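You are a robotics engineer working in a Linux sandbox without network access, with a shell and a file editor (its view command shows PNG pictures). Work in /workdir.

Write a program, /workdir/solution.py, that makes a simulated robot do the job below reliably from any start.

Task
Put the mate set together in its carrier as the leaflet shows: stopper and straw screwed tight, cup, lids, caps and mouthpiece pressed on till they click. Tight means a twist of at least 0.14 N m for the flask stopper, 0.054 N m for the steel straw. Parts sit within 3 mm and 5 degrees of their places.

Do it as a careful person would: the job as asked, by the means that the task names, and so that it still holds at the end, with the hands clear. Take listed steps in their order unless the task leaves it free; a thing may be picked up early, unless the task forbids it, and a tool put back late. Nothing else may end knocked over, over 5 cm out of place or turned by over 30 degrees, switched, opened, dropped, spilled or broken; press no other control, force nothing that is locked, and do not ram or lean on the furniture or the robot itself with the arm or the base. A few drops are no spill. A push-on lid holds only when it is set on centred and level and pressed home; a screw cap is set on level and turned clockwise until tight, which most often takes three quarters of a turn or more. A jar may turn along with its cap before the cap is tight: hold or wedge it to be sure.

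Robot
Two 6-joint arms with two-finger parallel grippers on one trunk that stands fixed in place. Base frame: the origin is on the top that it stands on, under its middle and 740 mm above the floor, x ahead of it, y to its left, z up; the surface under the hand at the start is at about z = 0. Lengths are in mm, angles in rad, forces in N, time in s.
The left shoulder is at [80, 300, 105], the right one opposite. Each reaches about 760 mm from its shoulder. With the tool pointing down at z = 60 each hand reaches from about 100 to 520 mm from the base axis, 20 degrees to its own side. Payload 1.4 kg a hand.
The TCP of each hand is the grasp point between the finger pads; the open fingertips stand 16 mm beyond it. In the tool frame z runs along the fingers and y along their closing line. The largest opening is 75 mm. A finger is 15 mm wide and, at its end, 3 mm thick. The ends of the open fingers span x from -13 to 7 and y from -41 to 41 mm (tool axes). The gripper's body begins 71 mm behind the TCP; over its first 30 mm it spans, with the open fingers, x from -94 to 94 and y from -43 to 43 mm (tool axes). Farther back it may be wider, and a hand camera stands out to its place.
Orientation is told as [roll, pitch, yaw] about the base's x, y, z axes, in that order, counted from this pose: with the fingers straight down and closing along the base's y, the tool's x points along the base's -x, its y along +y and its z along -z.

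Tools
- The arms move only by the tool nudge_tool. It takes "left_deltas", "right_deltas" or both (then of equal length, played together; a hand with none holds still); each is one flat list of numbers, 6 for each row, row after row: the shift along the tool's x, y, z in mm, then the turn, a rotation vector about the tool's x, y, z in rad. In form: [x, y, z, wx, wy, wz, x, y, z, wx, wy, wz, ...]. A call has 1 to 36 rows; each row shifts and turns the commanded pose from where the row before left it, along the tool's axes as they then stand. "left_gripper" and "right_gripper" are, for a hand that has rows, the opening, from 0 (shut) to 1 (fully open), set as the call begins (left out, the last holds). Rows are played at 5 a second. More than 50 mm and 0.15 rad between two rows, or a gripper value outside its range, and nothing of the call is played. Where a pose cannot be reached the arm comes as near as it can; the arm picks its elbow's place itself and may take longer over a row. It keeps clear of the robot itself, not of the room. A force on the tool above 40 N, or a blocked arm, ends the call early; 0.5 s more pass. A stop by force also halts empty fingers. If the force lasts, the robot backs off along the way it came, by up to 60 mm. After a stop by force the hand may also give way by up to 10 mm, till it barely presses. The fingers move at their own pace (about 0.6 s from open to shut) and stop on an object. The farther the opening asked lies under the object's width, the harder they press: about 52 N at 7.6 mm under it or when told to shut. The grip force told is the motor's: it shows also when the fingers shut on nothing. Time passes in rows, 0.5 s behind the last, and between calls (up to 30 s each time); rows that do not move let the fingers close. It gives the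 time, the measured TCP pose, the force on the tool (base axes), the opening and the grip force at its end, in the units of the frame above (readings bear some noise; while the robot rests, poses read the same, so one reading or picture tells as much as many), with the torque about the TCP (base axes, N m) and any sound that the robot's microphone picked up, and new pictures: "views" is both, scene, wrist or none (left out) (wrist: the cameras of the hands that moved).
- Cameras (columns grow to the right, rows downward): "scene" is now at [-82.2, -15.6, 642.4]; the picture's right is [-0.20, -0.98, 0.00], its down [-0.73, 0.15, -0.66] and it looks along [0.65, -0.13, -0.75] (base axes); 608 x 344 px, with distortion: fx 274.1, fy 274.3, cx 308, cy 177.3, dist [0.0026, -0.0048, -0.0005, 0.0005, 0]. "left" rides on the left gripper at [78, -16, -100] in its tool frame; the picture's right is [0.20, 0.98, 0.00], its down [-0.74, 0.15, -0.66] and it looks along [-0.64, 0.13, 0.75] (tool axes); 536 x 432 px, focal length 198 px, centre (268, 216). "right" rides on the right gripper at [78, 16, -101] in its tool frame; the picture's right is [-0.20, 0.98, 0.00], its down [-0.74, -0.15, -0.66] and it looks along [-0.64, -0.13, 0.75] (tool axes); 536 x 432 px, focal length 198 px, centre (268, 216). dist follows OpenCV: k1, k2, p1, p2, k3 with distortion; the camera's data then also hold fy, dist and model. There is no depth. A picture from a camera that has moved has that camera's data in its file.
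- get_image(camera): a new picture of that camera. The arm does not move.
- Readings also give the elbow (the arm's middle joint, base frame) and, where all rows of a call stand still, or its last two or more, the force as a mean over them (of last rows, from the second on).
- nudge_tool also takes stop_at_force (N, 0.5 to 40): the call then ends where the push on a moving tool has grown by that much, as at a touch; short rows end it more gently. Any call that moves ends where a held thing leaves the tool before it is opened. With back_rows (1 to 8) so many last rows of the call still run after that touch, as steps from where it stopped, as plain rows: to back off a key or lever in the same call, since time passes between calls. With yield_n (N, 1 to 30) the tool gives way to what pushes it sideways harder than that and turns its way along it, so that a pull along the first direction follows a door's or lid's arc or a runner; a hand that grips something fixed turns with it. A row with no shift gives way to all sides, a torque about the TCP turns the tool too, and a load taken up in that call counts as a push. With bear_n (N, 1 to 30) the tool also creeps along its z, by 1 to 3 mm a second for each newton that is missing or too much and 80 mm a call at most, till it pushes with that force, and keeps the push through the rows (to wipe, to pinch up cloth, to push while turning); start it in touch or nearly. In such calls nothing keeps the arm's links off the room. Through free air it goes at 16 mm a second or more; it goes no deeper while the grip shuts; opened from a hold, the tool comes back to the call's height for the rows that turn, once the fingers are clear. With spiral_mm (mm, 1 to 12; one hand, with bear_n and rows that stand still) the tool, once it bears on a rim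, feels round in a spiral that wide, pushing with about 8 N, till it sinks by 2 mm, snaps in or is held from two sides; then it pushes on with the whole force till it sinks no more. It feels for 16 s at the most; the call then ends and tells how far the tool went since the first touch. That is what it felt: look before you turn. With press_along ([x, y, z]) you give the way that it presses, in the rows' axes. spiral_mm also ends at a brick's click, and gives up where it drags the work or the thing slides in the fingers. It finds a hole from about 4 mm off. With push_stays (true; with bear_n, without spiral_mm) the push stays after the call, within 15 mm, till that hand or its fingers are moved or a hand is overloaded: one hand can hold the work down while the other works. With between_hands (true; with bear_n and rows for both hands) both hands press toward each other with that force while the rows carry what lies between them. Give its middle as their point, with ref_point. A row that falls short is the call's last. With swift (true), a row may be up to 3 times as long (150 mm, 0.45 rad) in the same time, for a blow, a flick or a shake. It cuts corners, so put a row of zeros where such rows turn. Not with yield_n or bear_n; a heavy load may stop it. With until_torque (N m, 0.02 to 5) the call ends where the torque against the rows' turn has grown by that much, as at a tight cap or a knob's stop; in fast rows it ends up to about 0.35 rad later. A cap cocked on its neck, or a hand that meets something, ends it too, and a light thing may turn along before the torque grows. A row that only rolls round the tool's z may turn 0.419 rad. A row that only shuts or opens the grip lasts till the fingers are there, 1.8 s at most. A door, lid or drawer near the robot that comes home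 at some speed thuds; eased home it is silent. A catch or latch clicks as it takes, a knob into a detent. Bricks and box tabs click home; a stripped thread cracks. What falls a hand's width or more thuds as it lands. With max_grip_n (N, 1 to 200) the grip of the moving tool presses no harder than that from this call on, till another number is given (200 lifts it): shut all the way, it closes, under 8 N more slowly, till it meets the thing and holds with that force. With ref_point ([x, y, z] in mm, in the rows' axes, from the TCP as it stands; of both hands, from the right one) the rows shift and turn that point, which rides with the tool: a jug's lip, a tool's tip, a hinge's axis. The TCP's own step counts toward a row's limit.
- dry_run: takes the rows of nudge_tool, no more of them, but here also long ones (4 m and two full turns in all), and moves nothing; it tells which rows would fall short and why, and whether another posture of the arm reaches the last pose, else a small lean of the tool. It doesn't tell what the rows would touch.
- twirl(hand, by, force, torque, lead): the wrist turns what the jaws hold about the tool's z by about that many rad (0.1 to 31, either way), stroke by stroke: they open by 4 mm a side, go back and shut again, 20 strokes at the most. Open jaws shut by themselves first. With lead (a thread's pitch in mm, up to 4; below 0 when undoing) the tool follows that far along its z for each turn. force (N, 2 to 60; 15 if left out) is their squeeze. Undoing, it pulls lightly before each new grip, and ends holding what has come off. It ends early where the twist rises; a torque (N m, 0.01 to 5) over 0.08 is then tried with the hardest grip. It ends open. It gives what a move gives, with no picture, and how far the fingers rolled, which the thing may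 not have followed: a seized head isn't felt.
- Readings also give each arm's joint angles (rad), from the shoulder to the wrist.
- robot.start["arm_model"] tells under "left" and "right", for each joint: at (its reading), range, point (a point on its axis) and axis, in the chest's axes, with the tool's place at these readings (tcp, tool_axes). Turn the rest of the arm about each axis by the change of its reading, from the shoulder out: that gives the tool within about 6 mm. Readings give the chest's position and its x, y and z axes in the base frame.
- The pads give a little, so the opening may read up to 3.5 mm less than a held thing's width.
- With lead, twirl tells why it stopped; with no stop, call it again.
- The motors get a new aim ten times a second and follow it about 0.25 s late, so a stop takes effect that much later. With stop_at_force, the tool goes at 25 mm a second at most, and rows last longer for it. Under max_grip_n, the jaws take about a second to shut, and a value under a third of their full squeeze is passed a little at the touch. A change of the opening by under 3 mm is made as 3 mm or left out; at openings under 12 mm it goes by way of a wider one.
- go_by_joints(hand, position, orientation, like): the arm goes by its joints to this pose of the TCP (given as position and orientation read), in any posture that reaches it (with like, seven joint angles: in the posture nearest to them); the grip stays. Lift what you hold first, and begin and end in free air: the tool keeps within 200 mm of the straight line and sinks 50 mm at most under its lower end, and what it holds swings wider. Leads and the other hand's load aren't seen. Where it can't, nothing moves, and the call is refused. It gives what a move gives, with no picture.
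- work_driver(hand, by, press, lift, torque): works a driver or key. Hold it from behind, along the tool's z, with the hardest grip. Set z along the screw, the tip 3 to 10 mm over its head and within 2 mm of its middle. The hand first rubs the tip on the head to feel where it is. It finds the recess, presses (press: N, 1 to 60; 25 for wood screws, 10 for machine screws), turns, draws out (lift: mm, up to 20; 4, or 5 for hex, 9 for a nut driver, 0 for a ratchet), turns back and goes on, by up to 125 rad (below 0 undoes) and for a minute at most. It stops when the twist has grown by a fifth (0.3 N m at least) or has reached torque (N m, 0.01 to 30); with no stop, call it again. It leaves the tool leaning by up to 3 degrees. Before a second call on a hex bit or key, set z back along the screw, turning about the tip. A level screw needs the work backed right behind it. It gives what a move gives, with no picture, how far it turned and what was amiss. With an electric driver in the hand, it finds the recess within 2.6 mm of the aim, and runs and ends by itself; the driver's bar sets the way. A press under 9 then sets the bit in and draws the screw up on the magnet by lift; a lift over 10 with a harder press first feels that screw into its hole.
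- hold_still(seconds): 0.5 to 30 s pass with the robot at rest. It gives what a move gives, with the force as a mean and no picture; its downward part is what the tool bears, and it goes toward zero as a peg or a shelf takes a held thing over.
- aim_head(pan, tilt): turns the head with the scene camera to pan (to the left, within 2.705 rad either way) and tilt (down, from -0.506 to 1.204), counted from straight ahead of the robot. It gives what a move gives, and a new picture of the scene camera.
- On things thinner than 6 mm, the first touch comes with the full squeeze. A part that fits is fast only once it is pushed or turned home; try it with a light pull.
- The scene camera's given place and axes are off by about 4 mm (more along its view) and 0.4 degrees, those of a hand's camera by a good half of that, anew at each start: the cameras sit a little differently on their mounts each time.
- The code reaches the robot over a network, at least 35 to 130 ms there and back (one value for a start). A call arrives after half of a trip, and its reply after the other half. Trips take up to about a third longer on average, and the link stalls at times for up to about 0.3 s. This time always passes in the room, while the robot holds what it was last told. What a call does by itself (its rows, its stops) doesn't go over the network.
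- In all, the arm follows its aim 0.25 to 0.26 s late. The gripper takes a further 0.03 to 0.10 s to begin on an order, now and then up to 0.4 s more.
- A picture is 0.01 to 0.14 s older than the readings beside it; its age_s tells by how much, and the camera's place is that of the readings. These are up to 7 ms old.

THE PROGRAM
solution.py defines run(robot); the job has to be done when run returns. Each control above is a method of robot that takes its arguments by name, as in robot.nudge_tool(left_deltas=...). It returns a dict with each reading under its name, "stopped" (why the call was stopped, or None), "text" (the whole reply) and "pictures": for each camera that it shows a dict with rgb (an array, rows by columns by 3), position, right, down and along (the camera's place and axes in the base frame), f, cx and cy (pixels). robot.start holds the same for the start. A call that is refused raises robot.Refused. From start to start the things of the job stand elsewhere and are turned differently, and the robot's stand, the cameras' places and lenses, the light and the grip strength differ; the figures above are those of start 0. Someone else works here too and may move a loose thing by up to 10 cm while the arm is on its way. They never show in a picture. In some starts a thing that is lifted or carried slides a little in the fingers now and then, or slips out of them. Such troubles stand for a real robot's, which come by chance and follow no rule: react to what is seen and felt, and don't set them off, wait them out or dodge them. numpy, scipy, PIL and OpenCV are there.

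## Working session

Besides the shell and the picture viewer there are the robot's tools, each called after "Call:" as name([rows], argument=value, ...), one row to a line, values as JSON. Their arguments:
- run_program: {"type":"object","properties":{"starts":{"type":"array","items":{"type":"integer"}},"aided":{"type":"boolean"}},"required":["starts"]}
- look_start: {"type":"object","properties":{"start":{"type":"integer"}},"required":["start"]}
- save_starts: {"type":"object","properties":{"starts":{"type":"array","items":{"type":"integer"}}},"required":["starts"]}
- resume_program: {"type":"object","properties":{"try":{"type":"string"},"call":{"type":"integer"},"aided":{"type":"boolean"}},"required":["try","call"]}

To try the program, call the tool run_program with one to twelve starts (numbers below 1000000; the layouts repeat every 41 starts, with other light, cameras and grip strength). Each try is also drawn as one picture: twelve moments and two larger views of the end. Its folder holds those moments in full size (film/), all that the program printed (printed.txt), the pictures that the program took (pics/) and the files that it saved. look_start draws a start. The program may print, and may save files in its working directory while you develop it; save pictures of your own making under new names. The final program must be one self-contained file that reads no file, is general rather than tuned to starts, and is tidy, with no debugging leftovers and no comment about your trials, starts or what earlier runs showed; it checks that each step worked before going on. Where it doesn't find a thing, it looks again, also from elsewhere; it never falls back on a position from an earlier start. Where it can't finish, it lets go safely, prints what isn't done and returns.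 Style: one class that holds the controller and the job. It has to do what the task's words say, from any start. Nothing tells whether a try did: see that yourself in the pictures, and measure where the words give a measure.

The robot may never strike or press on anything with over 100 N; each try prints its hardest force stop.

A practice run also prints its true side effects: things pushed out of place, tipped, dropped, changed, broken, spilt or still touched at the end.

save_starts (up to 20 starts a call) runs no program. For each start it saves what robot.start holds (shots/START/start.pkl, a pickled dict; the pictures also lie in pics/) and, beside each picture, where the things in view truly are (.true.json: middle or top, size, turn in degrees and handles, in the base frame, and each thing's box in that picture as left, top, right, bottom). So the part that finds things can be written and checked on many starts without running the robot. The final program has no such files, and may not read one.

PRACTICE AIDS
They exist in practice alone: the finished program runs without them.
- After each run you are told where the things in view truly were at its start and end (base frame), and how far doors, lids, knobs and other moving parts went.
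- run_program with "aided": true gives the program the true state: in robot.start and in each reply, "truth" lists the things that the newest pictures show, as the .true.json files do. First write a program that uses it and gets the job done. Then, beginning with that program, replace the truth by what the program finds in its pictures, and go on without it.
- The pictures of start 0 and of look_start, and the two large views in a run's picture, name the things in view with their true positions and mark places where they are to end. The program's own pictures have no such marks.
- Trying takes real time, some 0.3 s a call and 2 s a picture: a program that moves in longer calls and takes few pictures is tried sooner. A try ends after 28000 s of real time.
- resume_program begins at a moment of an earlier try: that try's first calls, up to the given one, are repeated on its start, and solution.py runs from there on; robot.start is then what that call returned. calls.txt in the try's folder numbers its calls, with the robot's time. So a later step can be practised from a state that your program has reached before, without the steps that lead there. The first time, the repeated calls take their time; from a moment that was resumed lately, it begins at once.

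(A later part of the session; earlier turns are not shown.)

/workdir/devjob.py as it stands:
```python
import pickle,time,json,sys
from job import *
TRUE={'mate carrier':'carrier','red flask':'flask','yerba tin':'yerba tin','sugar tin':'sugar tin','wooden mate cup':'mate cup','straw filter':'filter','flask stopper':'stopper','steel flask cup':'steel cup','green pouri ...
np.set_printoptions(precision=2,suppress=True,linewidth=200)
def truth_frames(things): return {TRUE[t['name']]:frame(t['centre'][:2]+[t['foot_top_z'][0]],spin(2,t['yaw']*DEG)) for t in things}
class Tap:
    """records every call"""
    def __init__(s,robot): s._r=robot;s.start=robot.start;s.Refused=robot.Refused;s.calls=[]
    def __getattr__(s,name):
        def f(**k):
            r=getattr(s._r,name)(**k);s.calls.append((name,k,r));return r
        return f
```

```bash
cd /workdir && cat dv.py
```

```text
"""dev harness: logging, checkpoints, truth comparison"""
import os,resource,traceback,builtins
from devjob import *
from replay import draw
def log(*a):
    with open('log.txt','a') as f: print(*a,file=f)
class Tap:
    def __init__(s,robot): s._r=robot;s.start=robot.start;s.Refused=robot.Refused;s.n=0;s.truth={};s.note(robot.start);s.wait=0
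    def note(s,r):
        for t in r.get('truth',[]):
            if t['name'] in TRUE: s.truth[TRUE[t['name']]]=t
    def __getattr__(s,name):
        def f(**k):
            t0=time.time();r=getattr(s._r,name)(**k);s.wait+=time.time()-t0;s.n+=1;s.note(r);s.last=r
            with open('replies.txt','a') as f: print(s.n,name,{a:(b if not a.endswith('deltas') else len(b)//6) for a,b in k.items()},'|',' ; '.join('%s %s'%(a,b) for a,b in r.items() if a not in('text','pictures','truth') and not a.startswith(('chest','head','left joints','right joints'))),file=f)
            if 'out of reach' in r['text']: log('   ',s.n,'out of reach:',re.search('.{0,80}out of reach.{0,160}',r['text']).group(0))
            x={a:b for a,b in r.items() if not a.startswith(('left_','right_','chest','head','left joints','right joints')) and a not in('t','text','pictures','truth','stops so far') and b}
            if x: log('   ',s.n,'!!',r['stopped'] or x)
            return r
        return f
SKIP=('obstacles','survey','snap','robot','views','reading','t0','F','rng')
class Dev(MateSetJob):
    shots=0;quiet=False;push=0
    def __init__(s,robot):
        super().__init__(Tap(robot));s.t0=time.time()
    def save(s,tag):
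        pickle.dump(({k:v for k,v in s.__dict__.items() if k not in SKIP},s.robot.n,s.robot.truth),open('ck_%d.pkl'%s.robot.n,'wb'));log('CK',tag,'call',s.robot.n,'%.0fs wait %.0f cpu %.0f t %.0f rss %d'%(time.time()-s.t0,s.robot.wait,time.process_time(),s.reading['t'],resource.getrusage(0).ru_maxrss/1000))
    def load(s,path):
        d,s.robot.n,T=pickle.load(open(path,'rb'));s.__dict__.update(d);s.robot.truth={**T,**s.robot.truth};s.take_reading(s.robot.start)
    def view_from(s,camera,picture):
        v=super().view_from(camera,picture);v.raw={k:(cv2.imencode('.png',x)[1] if k=='rgb' else x) for k,x in picture.items()};return v
    def orient(s,name,views):
        y=heading(s.where(name))/DEG;r=super().orient(name,views);log('   ',s.robot.n,'orient %d views %.0f -> %.0f'%(len(views),y,heading(s.where(name))/DEG),s.yaws(name))
    def lower(s,name,leg):
        super().lower(name,leg);s.tell(name,'lowered '+s.force(leg.hand))
    def observe(s,view,names=None,without=None):
        if names and names[0] in PARTS and s.things[names[0]].parent in HANDS: return super().observe(view,names)
        pickle.dump(({k:v for k,v in s.__dict__.items() if k not in SKIP},view.raw,s.robot.truth),open('s%04d_%s.pkl'%(s.robot.n,view.camera),'wb'))
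        F=super().observe(view,names,without);s.shots+=1;s.F=F
        im=np.ascontiguousarray(draw(view,[f for f in F.values()],1));cv2.imwrite('o%04d_%s.jpg'%(s.robot.n,view.camera),im[...,::-1],[1,90])
        with open('fits.txt','a') as f: print(s.robot.n,view.camera,' '.join('%s:%d/%.2f/%.1f'%(n,f.count,f.support,f.surprise)+'!'*int(not f.good) for n,f in F.items()),file=f)
        return F
    def settle(s,h,t,point=(0,0,0),within=0.6,tries=4):
        n=s.robot.n;m=super().settle(h,t,point,within,tries)
        log('   ',s.robot.n,'settle',s.robot.n-n,'calls miss %.2f'%m,'lag',(s.lag[h]*1e3).round(0))
        return m
    def yaws(s,*names): return ' '.join('%s yaw %.0f z %.0f tilt %s xy %s'%(n,t['yaw'],t['foot_top_z'][0],t['tilt'],t['centre'][:2]) for n in names if n in s.robot.truth for t in [s.robot.truth[n]])
    def true_off(s,name):
        T=s.robot.truth;b=PARTS[name].base
        if name in T and b in T:
            tb=frame(T[b]['centre'][:2]+[T[b]['foot_top_z'][0]],spin(2,T[b]['yaw']*DEG))@PARTS[name].seat
            return 'true %s dz %.1f tilt %s'%((np.array(T[name]['centre'][:2])-tb[:2,3]).round(0),T[name]['foot_top_z'][0]-tb[2,3],T[name]['tilt'])
        return ''
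    def tell(s,name,tag=''):
        p,l=s.offset(name,PARTS[name])
        log('   ',s.robot.n,name,tag,'off',p.round(1),'lean %.1f'%(l/DEG),s.true_off(name))
    def force(s,h): r=s.reading;return 'F%s T%s op %.1f g %.0f'%(np.array(r[h+'_ft_force']).round(0),np.array(r[h+'_wrist_torque']),r[h+'_opening'],r[h+'_gripper_force'])
    def errors(s):
        T=s.robot.truth
        return ' '.join('%s:%.0f'%(n,np.linalg.norm(to_world(s.where(n),[0,0,SHAPES[n].height/2*(n in PARTS)])[:2]-T[n]['centre'][:2])) if n in s.things else n+':NONE' for n in T if n not in s.things or np.linalg.norm(to_world(s.where(n),[0,0,SHAPES[n].height/2*(n in PARTS)])[:2]-T[n]['centre'][:2])>6)
    def search(s,name,views):
        log(s.robot.n,'SEARCH',name,s.yaws(name));super().search(name,views);log('   ',s.robot.n,'found',name,s.errors())
    def candidates(s,name,views,around=None,count=3):
        c=super().candidates(name,views,around,count);T=s.robot.truth.get(name)
        with open('cands.txt','a') as f: print(s.robot.n,name,len(views),around is not None,' '.join('%.2f/%.0f'%(x,np.linalg.norm(t[:2,3]-T['centre'][:2]) if T else -1) for x,t in c),file=f)
        return c
    def identify(s,name,views,around):
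        s.ev=[];super().identify(name,views,around);log('   ',s.robot.n,'identify',name,len(views),'views',sorted(s.ev,reverse=True)[:3],'lost' if s.lost(name) else '',s.yaws(name))
    def evidence(s,name,views,t):
        e=super().evidence(name,views,t);s.ev.append((round(e),round(np.arccos(t[2,2].clip(-1,1))/DEG),round(bearing_of(t[:3,2])/DEG)));return e
    def survey(s):
        super().survey();log('survey',s.errors());s.save('survey')
    def assemble(s,name):
        log(s.robot.n,'ASSEMBLE',name)
        try: super().assemble(name)
        except Exception as e:
            log(s.robot.n,'SETBACK',name,':',e,'|',s.errors(),'| missed',s.missed);raise
        s.tell(name,'DONE');s.save(name)
    def plan(s,name):
        t0=time.process_time();leg=super().plan(name)
        if not leg: log('   ',s.robot.n,'plan NONE');return None
        log('   ',s.robot.n,'plan',leg.hand,'merit %.1f'%leg.merit,leg.pick,leg.place,leg.goal.base,'%.1fs'%(time.process_time()-t0));return leg
    def pick(s,name,leg):
        super().pick(name,leg);log('   ',s.robot.n,'picked',s.force(leg.hand),s.yaws(name),'pinch',to_local(s.where(name),to_world(s.where(leg.hand),PINCH*UP)).round(1))
    def line_up(s,name,leg,cameras):
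        super().line_up(name,leg,cameras);s.tell(name,'lined up %d cams'%len(cameras))
    def deliver(s,name,leg):
        r=super().deliver(name,leg);s.tell(name,'delivered');return r
    def stand(s,name,t):
        if name in s.things: log('   ',s.robot.n,'relocated',name,'by %.0f'%np.linalg.norm((s.where(name)-t)[:2,3]),s.yaws(name),t[:2,3])
        super().stand(name,t)
    def stroke(s,hand,axis,start,turn,push,**o):
        r=super().stroke(hand,axis,start,turn,push,**o)
        if not s.quiet: log('   ',s.robot.n,'stroke %.1f push %.0f'%(turn,push),s.force(hand),'z %.1f'%s.where(hand)[2,3])
        return r
    def slip_spread(s,name,slide,swing):
        return super().slip_spread(name,slide,swing)
    def check_load(s,name,cameras):
        g=np.linalg.inv(s.where(cameras[0]))@s.where(name)
        try: ok=super().check_load(name,cameras)
        except RuntimeError: log('   ',s.robot.n,'LOST',name,s.yaws(name));raise
        d=np.linalg.inv(s.where(cameras[0])@g)@s.where(name);T=s.robot.truth.get(name);t=s.where(name)
        c=to_world(t,[0,0,SHAPES[name].height/2]);e=np.r_[c[:2]-T['centre'][:2],c[2]-np.mean(T['foot_top_z'])]
        lean=np.arccos(np.clip(t[2,2],-1,1))/DEG
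        if np.linalg.norm(d[:3,3])>3 or np.linalg.norm(rotation_vector(d[:3,:3]))>.04 or abs(T['tilt']-lean)>2.5: log('   ',s.robot.n,'SLIP?',name,0,'moved',d[:3,3].round(1),'turn %.1f'%(np.linalg.norm(rotation_vector(d[:3,:3]))/DEG),'err',e.round(1),'lean %.1f true %s'%(lean,T['tilt']))
        if not ok: log('   ',s.robot.n,'unshown',name)
        return ok
    def travel(s,hand,goal,opening=None):
        super().travel(hand,goal,opening)
        with open('sag.txt','a') as f: print(hand,(s.held(hand) or '-').replace(' ','_'),*s.joints[hand].round(4),*(joint_angles(hand,s.aim[hand])-s.joints[hand]).round(4),*(s.where(hand)[:3,3]-goal[:3]).round(1),file=f)
    def press(s,name,leg,cameras=None):
        try: super().press(name,leg,cameras)
        finally: log('   ',s.robot.n,'PRESSED' if name in s.fastened else 'UNPRESSED',name,'push %.0f'%s.push)
    def move(s,hand,t,push=0.0,**o):
        if push: s.push=push
        return super().move(hand,t,push,**o)
    def stage(s,name):
        n=s.robot.n;super().stage(name)
        if s.robot.n>n: log(s.robot.n,'STAGED',name);s.save('stage')
    def straighten(s,name):
        log('   ',s.robot.n,'STRAIGHTEN',(s.where(name)-s.place_of(name))[:2,3].round(1),s.yaws('straw'));super().straighten(name);log('   ',s.robot.n,'straightened',(s.where(name)-s.place_of(name))[:2,3].round(1),s.yaws('straw'))
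    def attempt(s,action,*a):
        r=super().attempt(action,*a)
        if not r and not isinstance(s.reason,RuntimeError): log('BUG',''.join(traceback.format_exception(s.reason))[-900:])
        if not r and action.__name__ not in('assemble','plan'): log(s.robot.n,'FAILED',action.__name__,s.reason)
        return r
    def swing(s,*a,**k):
        s.quiet=True
        try: return super().swing(*a,**k)
        finally: s.quiet=False
    def recover(s):
        super().recover();s.save('recover')
def go(robot,ck=None,f=None):
    J=Dev(robot)
    if ck: J.load(ck);J.survey=lambda:None
    try: (f or Dev.run)(J)
    except Exception: log(traceback.format_exc());print(traceback.format_exc()[-250:])
    log('END',J.errors(),'| left',J.left,'|',' '.join('%s t%s'%(n,t['tilt']) for n,t in J.robot.truth.items() if t['tilt']>1));J.save('end')
def from_view(robot,path):
    J=Dev(robot);d,raw,T=pickle.load(open(path,'rb'));J.__dict__.update(d);J.robot.n=int(path.split('/')[-1][1:5]);J.robot.truth={**T,**J.robot.truth};J.take_reading(J.robot.start);return J
```

```bash
cd /workdir && cat src/22_parts.py src/30_state.py src/80_job.py
```

```text
def part(base, height, depth, grip, squeeze, tilt, fit="loose", rest=0.0, twist=0.0, pitch=0.0, x=0.0, weight=0.0):
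    """A part sits on its base at the height, after entering by the depth; unfastened, it rests higher.

    It is pinched at (height, width), best with the hand at this tilt.  A screwed one is tight at the twist.
    """
    return SimpleNamespace(base=base, seat=frame([x, 0, height]), depth=depth, grip=grip, squeeze=squeeze, tilt=tilt, fit=fit,
                           rest=rest, twist=twist, pitch=pitch, weight=weight)


def resting_place(base, seat, depth=0.0):
    return SimpleNamespace(base=base, seat=seat, depth=depth, rest=0.0)


def pinching(name, t, yaw, tilt):
    """The poses, at these yaws and tilts, that have the fingertips' pinch point on the axis of a part at the frame t."""
    poses = np.stack(np.broadcast_arrays(*to_world(t, [0, 0, PARTS[name].grip[0]]), yaw, tilt), -1)
    poses[..., 2] = np.maximum(poses[..., 2], 8)
    poses[..., :3] -= PINCH * tool_frame(poses)[..., :3, 2]
    return poses


def pocketed(x, grip, squeeze, tilt, weight):
    return part("carrier", FLOOR, DECK - FLOOR, grip, squeeze, tilt, x=x, weight=weight)


def fallen(stuff, middle, leans=(90, 180)):
    """A fallen part shows a stuff round this height on its axis, and it rests at one of these leans, in degrees."""
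    return SimpleNamespace(stuff=stuff, middle=middle, leans=np.multiply(leans, DEG))


def outline_of(name, t):
    return to_world(t, SHAPES[name].edges[:, :3])


def leaning(name, lean):
    """The frame of a part that touches the table and leans toward x, with its middle over the origin."""
    t = frame(axes=spin(1, lean)) @ frame(-FALLEN[name].middle * UP)
    return frame(-outline_of(name, t)[:, 2].min() * UP) @ t


def upright(t):
    return t[2, 2] > 0.95


def lying(t):
    return abs(t[2, 2]) < 0.95


def top_over_pinch(name, t):
    return outline_of(name, t)[:, 2].max() - to_world(t, PARTS[name].grip[0] * UP)[2]


def pairings(picks, places, slack):
    """For rows of holds: the merits of going from each to each, and the lean by which the part then misses its posture."""
    miss = wrapped(picks[:, 6, None] - places[:, 6])
    miss = np.sign(miss) * np.maximum(np.abs(miss) - 0.051, 0)
    return np.where(np.abs(miss) <= slack, np.minimum(picks[:, 5, None], places[:, 5]) - 15 * np.abs(miss), -99), miss


FLOOR = 14.0
PARTS = {
    "sugar tin": pocketed(POCKETS["sugar tin"][0], (60, 44), 30, 0.3, 0.7),
    "yerba tin": pocketed(POCKETS["yerba tin"][0], (77, 54), 30, 0.35, 1.0),
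    "flask": pocketed(POCKETS["flask"][0], (127, 57.6), 60, 0.6, 1.8),
    "filter": pocketed(SLOT, (45.5, 13.9), 25, 0.3, 0.0),
    "mate cup": pocketed(POCKETS["mate cup"][0], (49, 56.5), 40, 0.3, 1.0),
    "straw": part("filter", 44.2, 7.4, (75, 14.4), 35, 0.1, "screw", 3.4, 0.054, 1.1),
    "stopper": part("flask", 171.2, 13.5, (23.5, 37.4), 35, 0.5, "screw", 9.0, 0.14, 3.0),
    "yellow lid": part("sugar tin", 71.4, 6.2, (16.3, 44), 45, 0.2, "push", 1.0),
    "green lid": part("yerba tin", 93.3, 6.2, (16.3, 53.8), 45, 0.2, "push", 1.0),
    "steel cup": part("flask", 157.0, 27.7, (34, 58), 40, 0.5, "push", 1.0),
    "mouthpiece": part("straw", 114.8, 12.7, (11, 13.5), 35, 0.4, "push", 9.0),
    "yellow cap": part("yellow lid", 29.0, 11.2, (10.8, 22), 35, 0.2, "push", 1.0),
    "green cap": part("green lid", 29.0, 11.2, (10.8, 26.7), 35, 0.2, "push", 1.0)}
FALLEN = {
    "sugar tin": fallen("yellow", 20), "yerba tin": fallen("green", 25), "flask": fallen("red", 45, [90]),
    "filter": fallen("speck", 26, [86]), "mate cup": fallen("olive", 38), "straw": fallen("brass", 78, [90]),
    "stopper": fallen("black", 17), "yellow lid": fallen("yellow", 17, [122, 90, 180]), "green lid": fallen("green", 17, [128, 90, 180]),
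    "steel cup": fallen("speck", 26), "mouthpiece": fallen("blue", 12), "yellow cap": fallen("yellow", 8), "green cap": fallen("green", 8)}
STEPS = (("sugar tin", "yerba tin", "flask"), ("filter", "mate cup"), ("straw", "stopper"), ("yellow lid", "green lid"),
         ("steel cup",), ("mouthpiece", "yellow cap", "green cap"))
TILTS, ALL_TILTS, SWINGS = np.arange(0, 1.35, 0.1), np.arange(-1, 1.45, 0.1), np.arange(-1.8, 1.81, 0.2)
SLIPS = ((0.6, 0.008, 0.0), (3, 0.012, 0.08), (3, 0.08, 0.16), (12, 0.012, 0.18), (12, 0.2, 0.28))
FIRMEST, PINCH, LIFT, CAUTION = 36.0, 11.0, 40.0, 6.0

class MateSetJob:
    """The controller and the job."""

    def __init__(self, robot):
        self.robot = robot
        self.rng = np.random.default_rng(0)
        self.mean, self.cov, self.slots = np.zeros(0), np.zeros((0, 0)), {}
        self.things, self.sounds, self.views, self.way_back = {}, set(), [], None
        self.missed, self.strayed, self.fallen = set(), set(), set()
        self.left, self.fastened, self.reason, self.caution = list(PARTS), set(), None, CAUTION
        self.joints, self.opening, self.aim, self.mounts = {}, {}, {}, {}
        self.lag = {hand: np.zeros(6) for hand in HANDS}
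        for hand in HANDS:
            self.add_unknowns((hand, "offset"), np.array([1.3, 1.2, 1.5, 2.0, 1.0, 2.5]) * DEG)
            self.add_unknowns((hand, "sag"), np.array([0, 0.25, 0.5, 0.6, 0.2, 0]) * DEG)
            self.add_unknowns((hand, "play"), PLAY)
            self.add_unknowns((hand, "base"), [7, 7, 7])
            self.add_unknowns((hand, "camera"), [1.7, 1.7, 2.9] + [0.18 * DEG] * 3)
        self.add_unknowns(("scene", "camera"), [4, 4, 7] + [0.45 * DEG] * 3)
        self.take_reading(robot.start)
        for hand in HANDS:
            self.aim[hand] = self.read_frame(hand)

    # ------------------------------------------------------------------------------------------------- the estimate

    def add_unknowns(self, key, spread):
        """Gives the filter unknowns with mean zero and this spread, in place of earlier ones under the same key."""
        if key not in self.slots:
            self.slots[key] = slice(len(self.mean), len(self.mean) + len(spread))
            self.mean, self.cov = np.pad(self.mean, (0, len(spread))), np.pad(self.cov, (0, len(spread)))
        slot = self.slots[key]
        self.mean[slot] = self.cov[slot, :] = self.cov[:, slot] = 0
        self.loosen(key, spread)

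    def loosen(self, key, spread):
        """Adds a spread, or a covariance, to that of some unknowns."""
        slot = self.slots[key]
        self.cov[slot, slot] += spread if np.ndim(spread) == 2 else np.diag(np.square(spread))

    def loosen_stack(self, name):
        """Allows for the part at the bottom of a stack having shifted or leaned in its pocket."""
        while name in PARTS and PARTS[name].base != "carrier":
            name = PARTS[name].base
        if name in PARTS:
            self.loosen(name, [0.5, 0.5, 0.3] + [0.02 if name == "filter" else 0.008] * 2 + [0])

    def slip_spread(self, name, slide, swing):
        """The covariance of a held part that may have slid and swung between the pads by about so much."""
        closing = self.where(self.things[name].parent)[:3, 1] @ self.where(name)[:3, :3]
        along, lever = np.outer(closing, closing), np.eye(6)
        lever[:3, 3:] = np.cross(np.eye(3), PARTS[name].grip[0] * UP)
        return lever @ block_diag(min(slide, SHAPES[name].height / 6) ** 2 * (np.eye(3) - 0.9 * along),
                                  swing ** 2 * (along + 0.05 * np.eye(3))) @ lever.T

    def unknowns(self, key, state=None):
        return (self.mean if state is None else state)[..., self.slots[key]]

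    def put(self, name, t, spread, parent=None):
        """Records that a thing is at the frame t and moves with the parent, a hand or another thing."""
        self.things[name] = SimpleNamespace(parent=parent, local=np.linalg.inv(self.where(parent)) @ t)
        self.add_unknowns(name, spread)
        self.missed.discard(name)
        self.fallen.discard(name)

    def lost(self, name):
        return name not in self.things or name in self.missed | self.fallen

    def where(self, name, state=None):
        """The true frame of a hand or a thing."""
        if name is None:
            return np.eye(4)
        if name in HANDS:
            q = self.joints[name]
            t = link_frames(name, q + self.joint_errors(name, q, state))[3]
            t[..., :3, 3] += self.unknowns((name, "base"), state)
            return t
        thing = self.things[name]
        return self.where(thing.parent, state) @ thing.local @ displaced(self.unknowns(name, state))

    def joint_errors(self, hand, q, state=None):
        offset, sag, play = (self.unknowns((hand, key), state) for key in ("offset", "sag", "play"))
        return offset + play + sag * gravity_loads(q)

    def true_joints(self, hand, t):
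        return joint_angles(hand, frame(-self.unknowns((hand, "base"))) @ t)

    def read_joints(self, hand, t):
        """The joint angles that read when the tool is truly at the frames t."""
        q = self.true_joints(hand, t)
        return q - self.joint_errors(hand, q - self.joint_errors(hand, q))

    def command_for(self, hand, t, push=0.0):
        """The frames to command so that the tool truly comes to the frames t, and pushes down there."""
        q, load = self.read_joints(hand, t), self.held(hand)
        q = q + self.lag[hand] + (push - (PARTS[load].weight if load else 0)) * deflections(hand, q)
        return link_frames(hand, q.clip(JOINT_LOW + 0.006, JOINT_HIGH - 0.006))[3]

    def strength(self, hand, t):
        """How hard a hand can push down at the frames t before the command of a joint is out of its range."""
        q = self.read_joints(hand, t)
        rates = deflections(hand, q)
        return np.min((np.where(rates > 0, JOINT_HIGH - q, q - JOINT_LOW) - 0.02) / (np.abs(rates) + 1e-9), -1)

    def family(self, name):
        """A thing and all that moves with it."""
        return [name] + [member for child, thing in self.things.items() if thing.parent == name for member in self.family(child)]

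    def held(self, hand):
        return next((name for name, thing in self.things.items() if thing.parent == hand), None)

    def read_frame(self, hand):
        axes = Rotation.from_euler("xyz", self.reading[hand + "_orientation"]).as_matrix() @ FINGERS_DOWN
        return frame(self.reading[hand + "_position"], axes)

    def take_reading(self, reply):
        """Takes in a reply; the play of a joint is forgotten as the joint moves."""
        self.reading = reply
        self.sounds.update(re.findall("[a-z]+", reply.get("heard") or ""))
        for hand in HANDS:
            q = joint_angles(hand, self.read_frame(hand))
            kept = np.exp(-np.abs(q - self.joints.get(hand, q)).max() / 0.25)
            slot = self.slots[hand, "play"]
            self.mean[slot] *= kept
            self.cov[slot, :] *= kept
            self.cov[:, slot] *= kept
            self.loosen((hand, "play"), PLAY * np.sqrt(1 - kept ** 2))
            self.joints[hand], self.opening[hand] = q, reply[hand + "_opening"]
        return reply


    # ------------------------------------------------------------------------------------------------------- the job

    def sits(self, name, play=0.0):
        """Whether a part is seen to be on its base, at its seat or up to the play above it."""
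        if self.lost(name) or self.things[name].parent != PARTS[name].base:
            return False
        place, lean = self.offset(name, PARTS[name])
        return np.linalg.norm(place - np.clip(place[2], 0, play) * UP) < 2.8 and lean < 4 * DEG

    def take(self, name, planner):
        """Picks up a part for the leg that the planner gives."""
        if name == "filter" and upright(self.where(name)):
            self.orient(name, self.look_around(name, to_world(self.where(name), 22 * UP), 4))
        leg = planner(name)
        if not leg:
            raise self.cramped(f"no way to bring the {name} to its place")
        self.pick(name, leg)
        return leg

    def stage(self, name):
        """Moves a part aside early if the parts before it, once in the carrier, would bar the way to it."""
        if name in self.fallen:
            self.find(name)
        later = self.foreseen(name)
        leg = later.plan(name)
        least = leg.merit + 5 if leg else -50
        if least < 10 and upright(self.where(name)) and self.relay(name, later, least):
            self.find(name)
            self.set_down(name, self.take(name, lambda name: self.relay(name, self.foreseen(name), least - 3)))

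    def assemble(self, name):
        """Brings a part to its seat, makes it fast and checks that it sits there."""
        part = PARTS[name]
        for _ in range(6):
            self.find(name)
            if name in self.fastened or self.sits(name, part.rest * (part.fit == "push")):
                break
            leg = self.take(name, self.plan)
            {"loose": self.set_down, "push": self.press, "screw": self.start_thread}[part.fit if leg.goal is part else "loose"](name, leg)
            if leg.goal is part:
                break
        if part.fit == "screw" and name in self.fastened:
            self.screw(name)
        if part.fit == "push" and name not in self.fastened and self.sits(name, part.rest):
            self.press_anew(name)
        if not self.sits(name) or (part.fit != "loose" and name not in self.fastened):
            raise RuntimeError(f"the {name} does not sit in its place")
        for _ in range(2):
            if name == "mouthpiece" and np.linalg.norm((self.where(name) - self.place_of(name))[:2, 3]) > 3:
                self.straighten(name)
        self.left.remove(name)
        self.caution = CAUTION

    def attempt(self, action, *arguments):
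        """Tells whether an action went through, and notes why if it did not."""
        try:
            action(*arguments)
            return True
        except (RuntimeError, LookupError, ValueError, self.robot.Refused) as setback:
            self.reason = setback
            return False

    def unload(self, hand):
        """Puts the part that a hand holds back where it came from, or else somewhere on the table."""
        name = self.held(hand)
        for leg in [self.way_back] * 2 + self.ways_down(hand, name)[:3]:
            if not self.grips(hand, name) or self.attempt(self.set_down, name, leg):
                break
            self.move(hand, frame(30 * UP) @ self.where(hand), stride=10)
        if self.held(hand):
            if self.grips(hand, name):
                self.move(hand, frame(-outline_of(name, self.where(name))[:, 2].min() * UP) @ self.where(hand), stride=8, stop_at_force=8)
            goals = [goal for goal in (PARTS[name], self.way_back.goal)
                     if goal.base and np.linalg.norm(self.offset(name, goal)[0][:2]) < 8]
            if goals:
                self.put(name, self.seat_of(goals[0], goals[0].rest), [1, 1, 3, 0.03, 0.03, 0], goals[0].base)
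            else:
                self.stand(name, standing(*self.where(name)[:2, 3]))
            self.fallen.add(name)

    def recover(self):
        """Empties the hands safely and takes them up."""
        for hand in sorted(HANDS, key=lambda hand: self.held(hand) is not None):
            if self.held(hand):
                self.unload(hand)
            if self.reading[hand + "_gripper_force"] > 3:
                self.set_fingers(hand, min(self.opening[hand] + 16, WIDEST))
            self.rise(hand, np.clip(270 - self.where(hand)[2, 3], 5, 70))

    def run(self):
        """Does the steps in their order; a part that fails is tried again after the others of its step."""
        for _ in range(3):
            if self.attempt(self.survey):
                break
        for name in [name for step in STEPS[1:] for name in step if name in self.things]:
            for _ in range(3):
                if self.attempt(self.stage, name):
                    break
                self.attempt(self.recover)
        for step in STEPS:
            for name in [name for _ in range(2) for name in step for _ in range(3)]:
                if name in self.left and not self.attempt(self.assemble, name):
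                    self.attempt(self.recover)
            if set(step) & set(self.left) - self.fastened:
                break
        report = f"Not done: {', '.join(self.left)} ({self.reason})." if self.left else "The mate set is put together."
        for hand in HANDS:
            self.attempt(self.park, hand)
        print(report)


def run(robot):
    MateSetJob(robot).run()
```

```bash
cd /workdir && cat src/55_plans.py
```

```text
    # --------------------------------------------------------------------------------------------- choosing the grips

    def grasp_poses(self, hand, name, t, tilts=TILTS):
        """Poses, by tilt and by yaw, that grip a part at the frame t; the fingers close across a part that lies."""
        yaws = bearing_of(t[:3, 2]) + np.array([0, np.pi]) if lying(t) else bearing_of(t[:3, 3] - arm_base(hand)) + SWINGS
        return pinching(name, t, yaws, tilts[:, None])

    def spread_for(self, name):
        """The opening with which the fingers come to a part and leave it."""
        return min(PARTS[name].grip[1] + 16, WIDEST)

    def lift_of(self, name, t=None):
        """How far the open fingers rise from their grip on a part, here or at the frame t, till they clear its top."""
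        return max(top_over_pinch(name, self.where(name) if t is None else t) + 21, 35)

    def parked_obstacles(self, hand, without):
        """What is in a hand's way while the other arm is parked."""
        return self.obstacles(without=without) + self.arm_prisms(OTHER[hand], tool_frame(sided(OTHER[hand], PARK)))

    def room_over(self, hand, name, t, poses, prisms):
        """For grasp poses by tilt and by yaw: the room over the part, with the hand tilted up to three steps more."""
        room = self.room(hand, tool_frame(poses + [0, 0, self.lift_of(name, t) + 3, 0, 0]), self.spread_for(name), prisms, enough=14)
        return np.max([room[np.minimum(np.arange(len(room)) + more, len(room) - 1)] - 2 * more for more in range(4)], 0)

    def entry_of(self, name, goal):
        """The height over its goal at which a part is clear of all that stands on the goal's base."""
        return goal.depth + 14 + 16 * (name == "steel cup" and goal.depth > 0)

    def grasp_merits(self, hand, name, t, seated=False, firmness=0.25, tilts=TILTS):
        """Grasp poses and their merits: the room that they leave, there and lifted, their ease and their strength."""
        poses, part = self.grasp_poses(hand, name, t, tilts), PARTS[name]
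        prisms = np.array(self.parked_obstacles(hand, [name, part.base if seated else name]))
        prisms[prisms[:, 8] < outline_of(name, t)[:, 2].min() + 2, 8] -= 7
        room = np.min([self.room(hand, tool_frame(poses + [0, 0, z, 0, 0]), self.spread_for(name), prisms, enough=14)
                       for z in (0, self.entry_of(name, part) + 5 if seated else LIFT)] + [self.room_over(hand, name, t, poses, prisms)], 0)
        swings = wrapped(poses[..., 3] - bearing_of(t[:3, 3] - arm_base(hand)))
        ease = -4 * np.abs(poses[..., 4] - part.tilt) - 1.2 * np.abs(swings - 0.7 * (seated and part.fit == "screw"))
        if seated and part.fit == "push":
            ease -= firmness * (FIRMEST - self.strength(hand, tool_frame(poses)).clip(0, FIRMEST))
        return poses, np.where(room > 3, room + np.maximum(ease, -50), -99)

    def best_grip(self, name):
        """The hand and the pose that best grip a part on its seat and bear on it."""
        options = [(merits.max(), hand, poses.reshape(-1, 5)[np.argmax(merits)])
                   for hand in HANDS for poses, merits in [self.grasp_merits(hand, name, self.where(name), True, 1.3)]]
        merit, hand, pose = max(options, key=lambda option: option[0])
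        if merit < -50:
            raise self.cramped(f"no room to grip the {name}")
        return hand, pose

    def legs(self, hand, name, start, spot=None):
        """The ways in which a hand can take a part from the frame start to its seat or to a spot, the best first."""
        part, seated = PARTS[name], spot is None
        picks, first = self.grasp_merits(hand, name, start)
        if first.max() < -50:
            return []
        end = self.where(part.base) @ part.seat if seated else spot
        places, second = self.grasp_merits(hand, name, end, seated)
        merits = first[:, :, None] + second[:, None, :] + 2 * np.minimum(first[:, :, None], second[:, None, :])
        if name == "filter" and seated:
            turn = places[:, None, :, 3] - picks[:, :, None, 3] - heading(end) + heading(start)
            merits[np.abs(wrapped(turn, np.pi)) > 0.11] = -999
        legs = []
        for tilt, table in enumerate(merits):
            a, b = np.unravel_index(np.argmax(table), table.shape)
            if table[a, b] > -50:
                goal = part if seated else resting_place(None, spot)
                legs.append(SimpleNamespace(merit=table[a, b] / 4, hand=hand, pick=picks[tilt, a], place=places[tilt, b], goal=goal))
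        return sorted(legs, key=lambda leg: -leg.merit)

    def passable(self, name, leg):
        """Whether there is a clear way for a leg's load."""
        load = self.load_of(name, np.linalg.inv(tool_frame(leg.pick)) @ self.where(name), upright(self.where(name)))
        start, goal = leg.pick + [0, 0, LIFT, 0, 0], leg.place + [0, 0, self.entry_of(name, leg.goal), 0, 0]
        return self.route(leg.hand, start, goal, PARTS[name].grip[1], self.parked_obstacles(leg.hand, [name]), load, 200) is not None

    def free_spots(self, name):
        """Frames of some roomy places on the table for a part, apart from each other."""
        spots = np.array([[x, y, 5] for x in range(140, 520, 30) for y in range(-360, 361, 30)], float)
        gaps = prism_gaps(spots, SHAPES[name].radius, 0, self.obstacles(without=[name]) + FIXTURES, 70)
        order = np.argsort(0.1 * np.linalg.norm(spots - [300, 0, 0], axis=1) - gaps)
        chosen = []
        for spot in spots[order][gaps[order] > 20]:
            if len(chosen) < 12 and all(np.linalg.norm(spot - other) > 55 for other in chosen):
                chosen.append(spot)
        return [standing(*spot[:2], yaw) for spot in chosen for yaw in np.arange(0, np.pi, 0.8 if name == "filter" else 4)]

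    def ways_down(self, hand, name):
        """Legs by which a hand can stand the part that it holds on the table."""
        tilt, legs = np.argmin(np.abs(TILTS - pose_of(np.linalg.inv(self.where(name)) @ self.where(hand))[4])), []
        for spot in self.free_spots(name):
            poses, merits = (table[tilt] for table in self.grasp_merits(hand, name, spot))
            if merits.max() > -50:
                legs.append(SimpleNamespace(hand=hand, place=poses[np.argmax(merits)], goal=resting_place(None, spot)))
        return legs

    def plan(self, name):
        """The next leg of a part's way to its seat: straight there, or to a free spot from which it gets there."""
        if not upright(self.where(name)):
            return self.righting(name)
        direct = sorted((leg for hand in HANDS for leg in self.legs(hand, name, self.where(name))), key=lambda leg: -leg.merit)
        direct = next((leg for leg in direct[:6] if self.passable(name, leg)), None)
        if direct and (direct.merit > 5 or name in STORED):
            return direct
        return self.relay(name, self, direct.merit + 5 if direct else -50) or direct

    def relay(self, name, later, least=-50):
        """A leg, of more than the least merit, to a free spot from which a part gets to its seat in the later scene."""
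        relays = []
        for spot in self.free_spots(name) if name != "straw" else []:
            onward = max((leg.merit for hand in HANDS for leg in later.legs(hand, name, spot)), default=-99)
            relays += [(min(leg.merit, onward) + 0.1 * (leg.merit + onward), leg) for hand in HANDS if onward > -50
                       for leg in self.legs(hand, name, self.where(name), spot)[:2]]
        relays = sorted(relays, key=lambda pair: -pair[0])[:12]
        return next((leg for merit, leg in relays if merit > least and self.passable(name, leg)), None)

    def holds(self, hand, name, frames, seated=False):
        """Rows of pose, merit, the tilt that the hand would have with the part upright, and the number of the frame."""
        rows = []
        for number, t in enumerate(frames):
            poses, merits = self.grasp_merits(hand, name, t, seated, tilts=ALL_TILTS)
            lean = np.arctan2(t[0, 2] * np.cos(poses[..., 3]) + t[1, 2] * np.sin(poses[..., 3]), t[2, 2])
            rows += list(np.dstack([poses, merits, poses[..., 4] + lean, np.full(merits.shape, number)])[merits > -50])
        return np.reshape(rows, (-1, 8))

    def resting_frames(self, name, lean):
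        """Frames at which a part can rest on the table with this lean."""
        yaws = np.arange(0, 2 * np.pi, np.pi / 8) if 0 < lean < 3 else [0]
        spots = self.free_spots(name)[::4 if name == "filter" else 1][:8]
        frames = [standing(*spot[:2, 3], yaw) @ leaning(name, lean) for spot in spots for yaw in yaws]
        prisms = self.obstacles(without=[name]) + FIXTURES
        return [t for t in frames if prism_gaps(outline_of(name, t), 0, 0, prisms, 20).min() > 15]

    def righting(self, name):
        """The next leg for a fallen part: onto its foot, or else to where it can be taken for the leg after.

        The straw cannot stand, so it goes to its seat.
        """
        form, later = SHAPES[name], None
        tipping = np.arctan2(form.edges[form.edges[:, 2] < 0.5, 0].max(), form.height / 2)
        picks = {hand: self.holds(hand, name, [self.where(name)]) for hand in HANDS}
        for lean, slack in ((0, max(0.9 * tipping - 0.1, 0)), (FALLEN[name].leans[0], 0.15), (np.pi, 0))[:2 if lying(self.where(name)) else 3]:
            seated = name == "straw" and not lean
            frames = [self.seat_of(PARTS[name])] if seated else self.resting_frames(name, lean)
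            places, onward, options = {hand: self.holds(hand, name, frames, seated) for hand in HANDS}, np.full(len(frames), -99.0), []
            for hand in HANDS if later else ():
                np.maximum.at(onward, places[hand][:, 7].astype(int), pairings(places[hand], later[0][hand], later[1])[0].max(1, initial=-99))
            for hand, rows in places.items():
                if later:
                    rows[:, 5] = np.minimum(rows[:, 5], onward[rows[:, 7].astype(int)]) + 0.01 * rows[:, 5]
                merits, miss = pairings(picks[hand], rows, slack)
                options += [(merits[a, b], hand, picks[hand][a], rows[b], miss[a, b]) for a, b in np.argwhere(merits > -50)]
            for merit, hand, pick, place, miss in sorted(options, key=lambda option: -option[0])[:40:4]:
                seat = self.leaned_seat(name, place, place[6] - place[4] + miss)
                leg = SimpleNamespace(merit=merit, hand=hand, pick=pick[:5], place=place[:5], goal=PARTS[name] if seated else resting_place(None, seat))
                if self.passable(name, leg):
                    return leg
            later = places, slack
        return None

    def leaned_seat(self, name, pose, lean):
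        """The frame of a part that touches the table under the fingertips at a pose, and leans toward its yaw."""
        t = standing(0, 0, pose[3]) @ leaning(name, lean)
        return frame((to_world(tool_frame(pose[:5]), PINCH * UP) - to_world(t, PARTS[name].grip[0] * UP)) * [1, 1, 0]) @ t

    def foreseen(self, name):
        """A copy of the job as it will stand when a part's turn has come."""
        later = copy.copy(self)
        for key in ("things", "slots", "missed", "fallen", "mean", "cov"):
            setattr(later, key, copy.copy(getattr(self, key)))
        for earlier in self.left[:self.left.index(name)]:
            later.put(earlier, self.place_of(earlier), np.zeros(6), PARTS[earlier].base)
        return later

    def sweep(self, hand, name, prisms, push=10):
        """The best stroke by which a hand that can push so hard turns a part, and a pose at which it can come and go."""
        poses, part = self.grasp_poses(hand, name, self.where(name)), PARTS[name]
        low, high, over = (self.room(hand, tool_frame(poses + [0, 0, z, 0, 0]), self.spread_for(name), prisms, enough=10) > 3
                           for z in (-part.rest, 14, self.lift_of(name) + 3))
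        low &= self.strength(hand, tool_frame(poses)) > push
        best = SimpleNamespace(merit=-99, hand=hand, start=None, entry=None, turn=0, hold=None, push=push)
        for tilt, row in enumerate(poses):
            run, extra = 0, np.where(over[tilt:tilt + 4].any(0), over[tilt:tilt + 4].argmax(0), 999)
            for last, flag in enumerate(low[tilt] & high[tilt]):
                run = min(run + 1, 11) * flag
                turn, entry = (run - 1) * 0.2, min(range(last, last - run, -1), key=lambda k: extra[k], default=last)
                merit = (min(turn, 1.6) + 0.2 * turn - 1.5 * abs(TILTS[tilt] - part.tilt) - 0.1 * abs(SWINGS[last] - turn / 2)
                         - 0.1 * extra[entry] + 0.14 * (push - 10))
                if run > 2 and merit > best.merit:
                    best.merit, best.start, best.entry, best.turn = merit, row[last], row[entry], turn
        return best

    def held_sweeps(self, hand, name):
        """Strokes by which a hand can turn a part while the other one holds the part's base from the side."""
        base, holder = PARTS[name].base, OTHER[hand]
        t, prisms = self.where(base), self.obstacles(without=self.family(base))
        outward = bearing_of(t[:3, 3] - arm_base(holder))
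        poses = np.array([[*to_world(t, [0, 0, height]), outward + yaw, tilt]
                          for height in (95, 115, 135) for tilt in np.arange(0.9, 1.75, 0.15) for yaw in SWINGS])
        room = np.min([self.room(holder, tool_frame(poses) @ frame(-back * UP), WIDEST, prisms, enough=12) for back in (0, 25, 55)], 0)
        sweeps = []
        for k in self.rng.permutation(np.flatnonzero(room > 4))[:50]:
            sweep = self.sweep(hand, name, prisms + self.arm_prisms(holder, tool_frame(poses[k]), WIDEST))
            sweep.hold, sweep.merit = poses[k], sweep.merit + 5 + room[k] / 20
            sweeps.append(sweep)
        return sweeps
```

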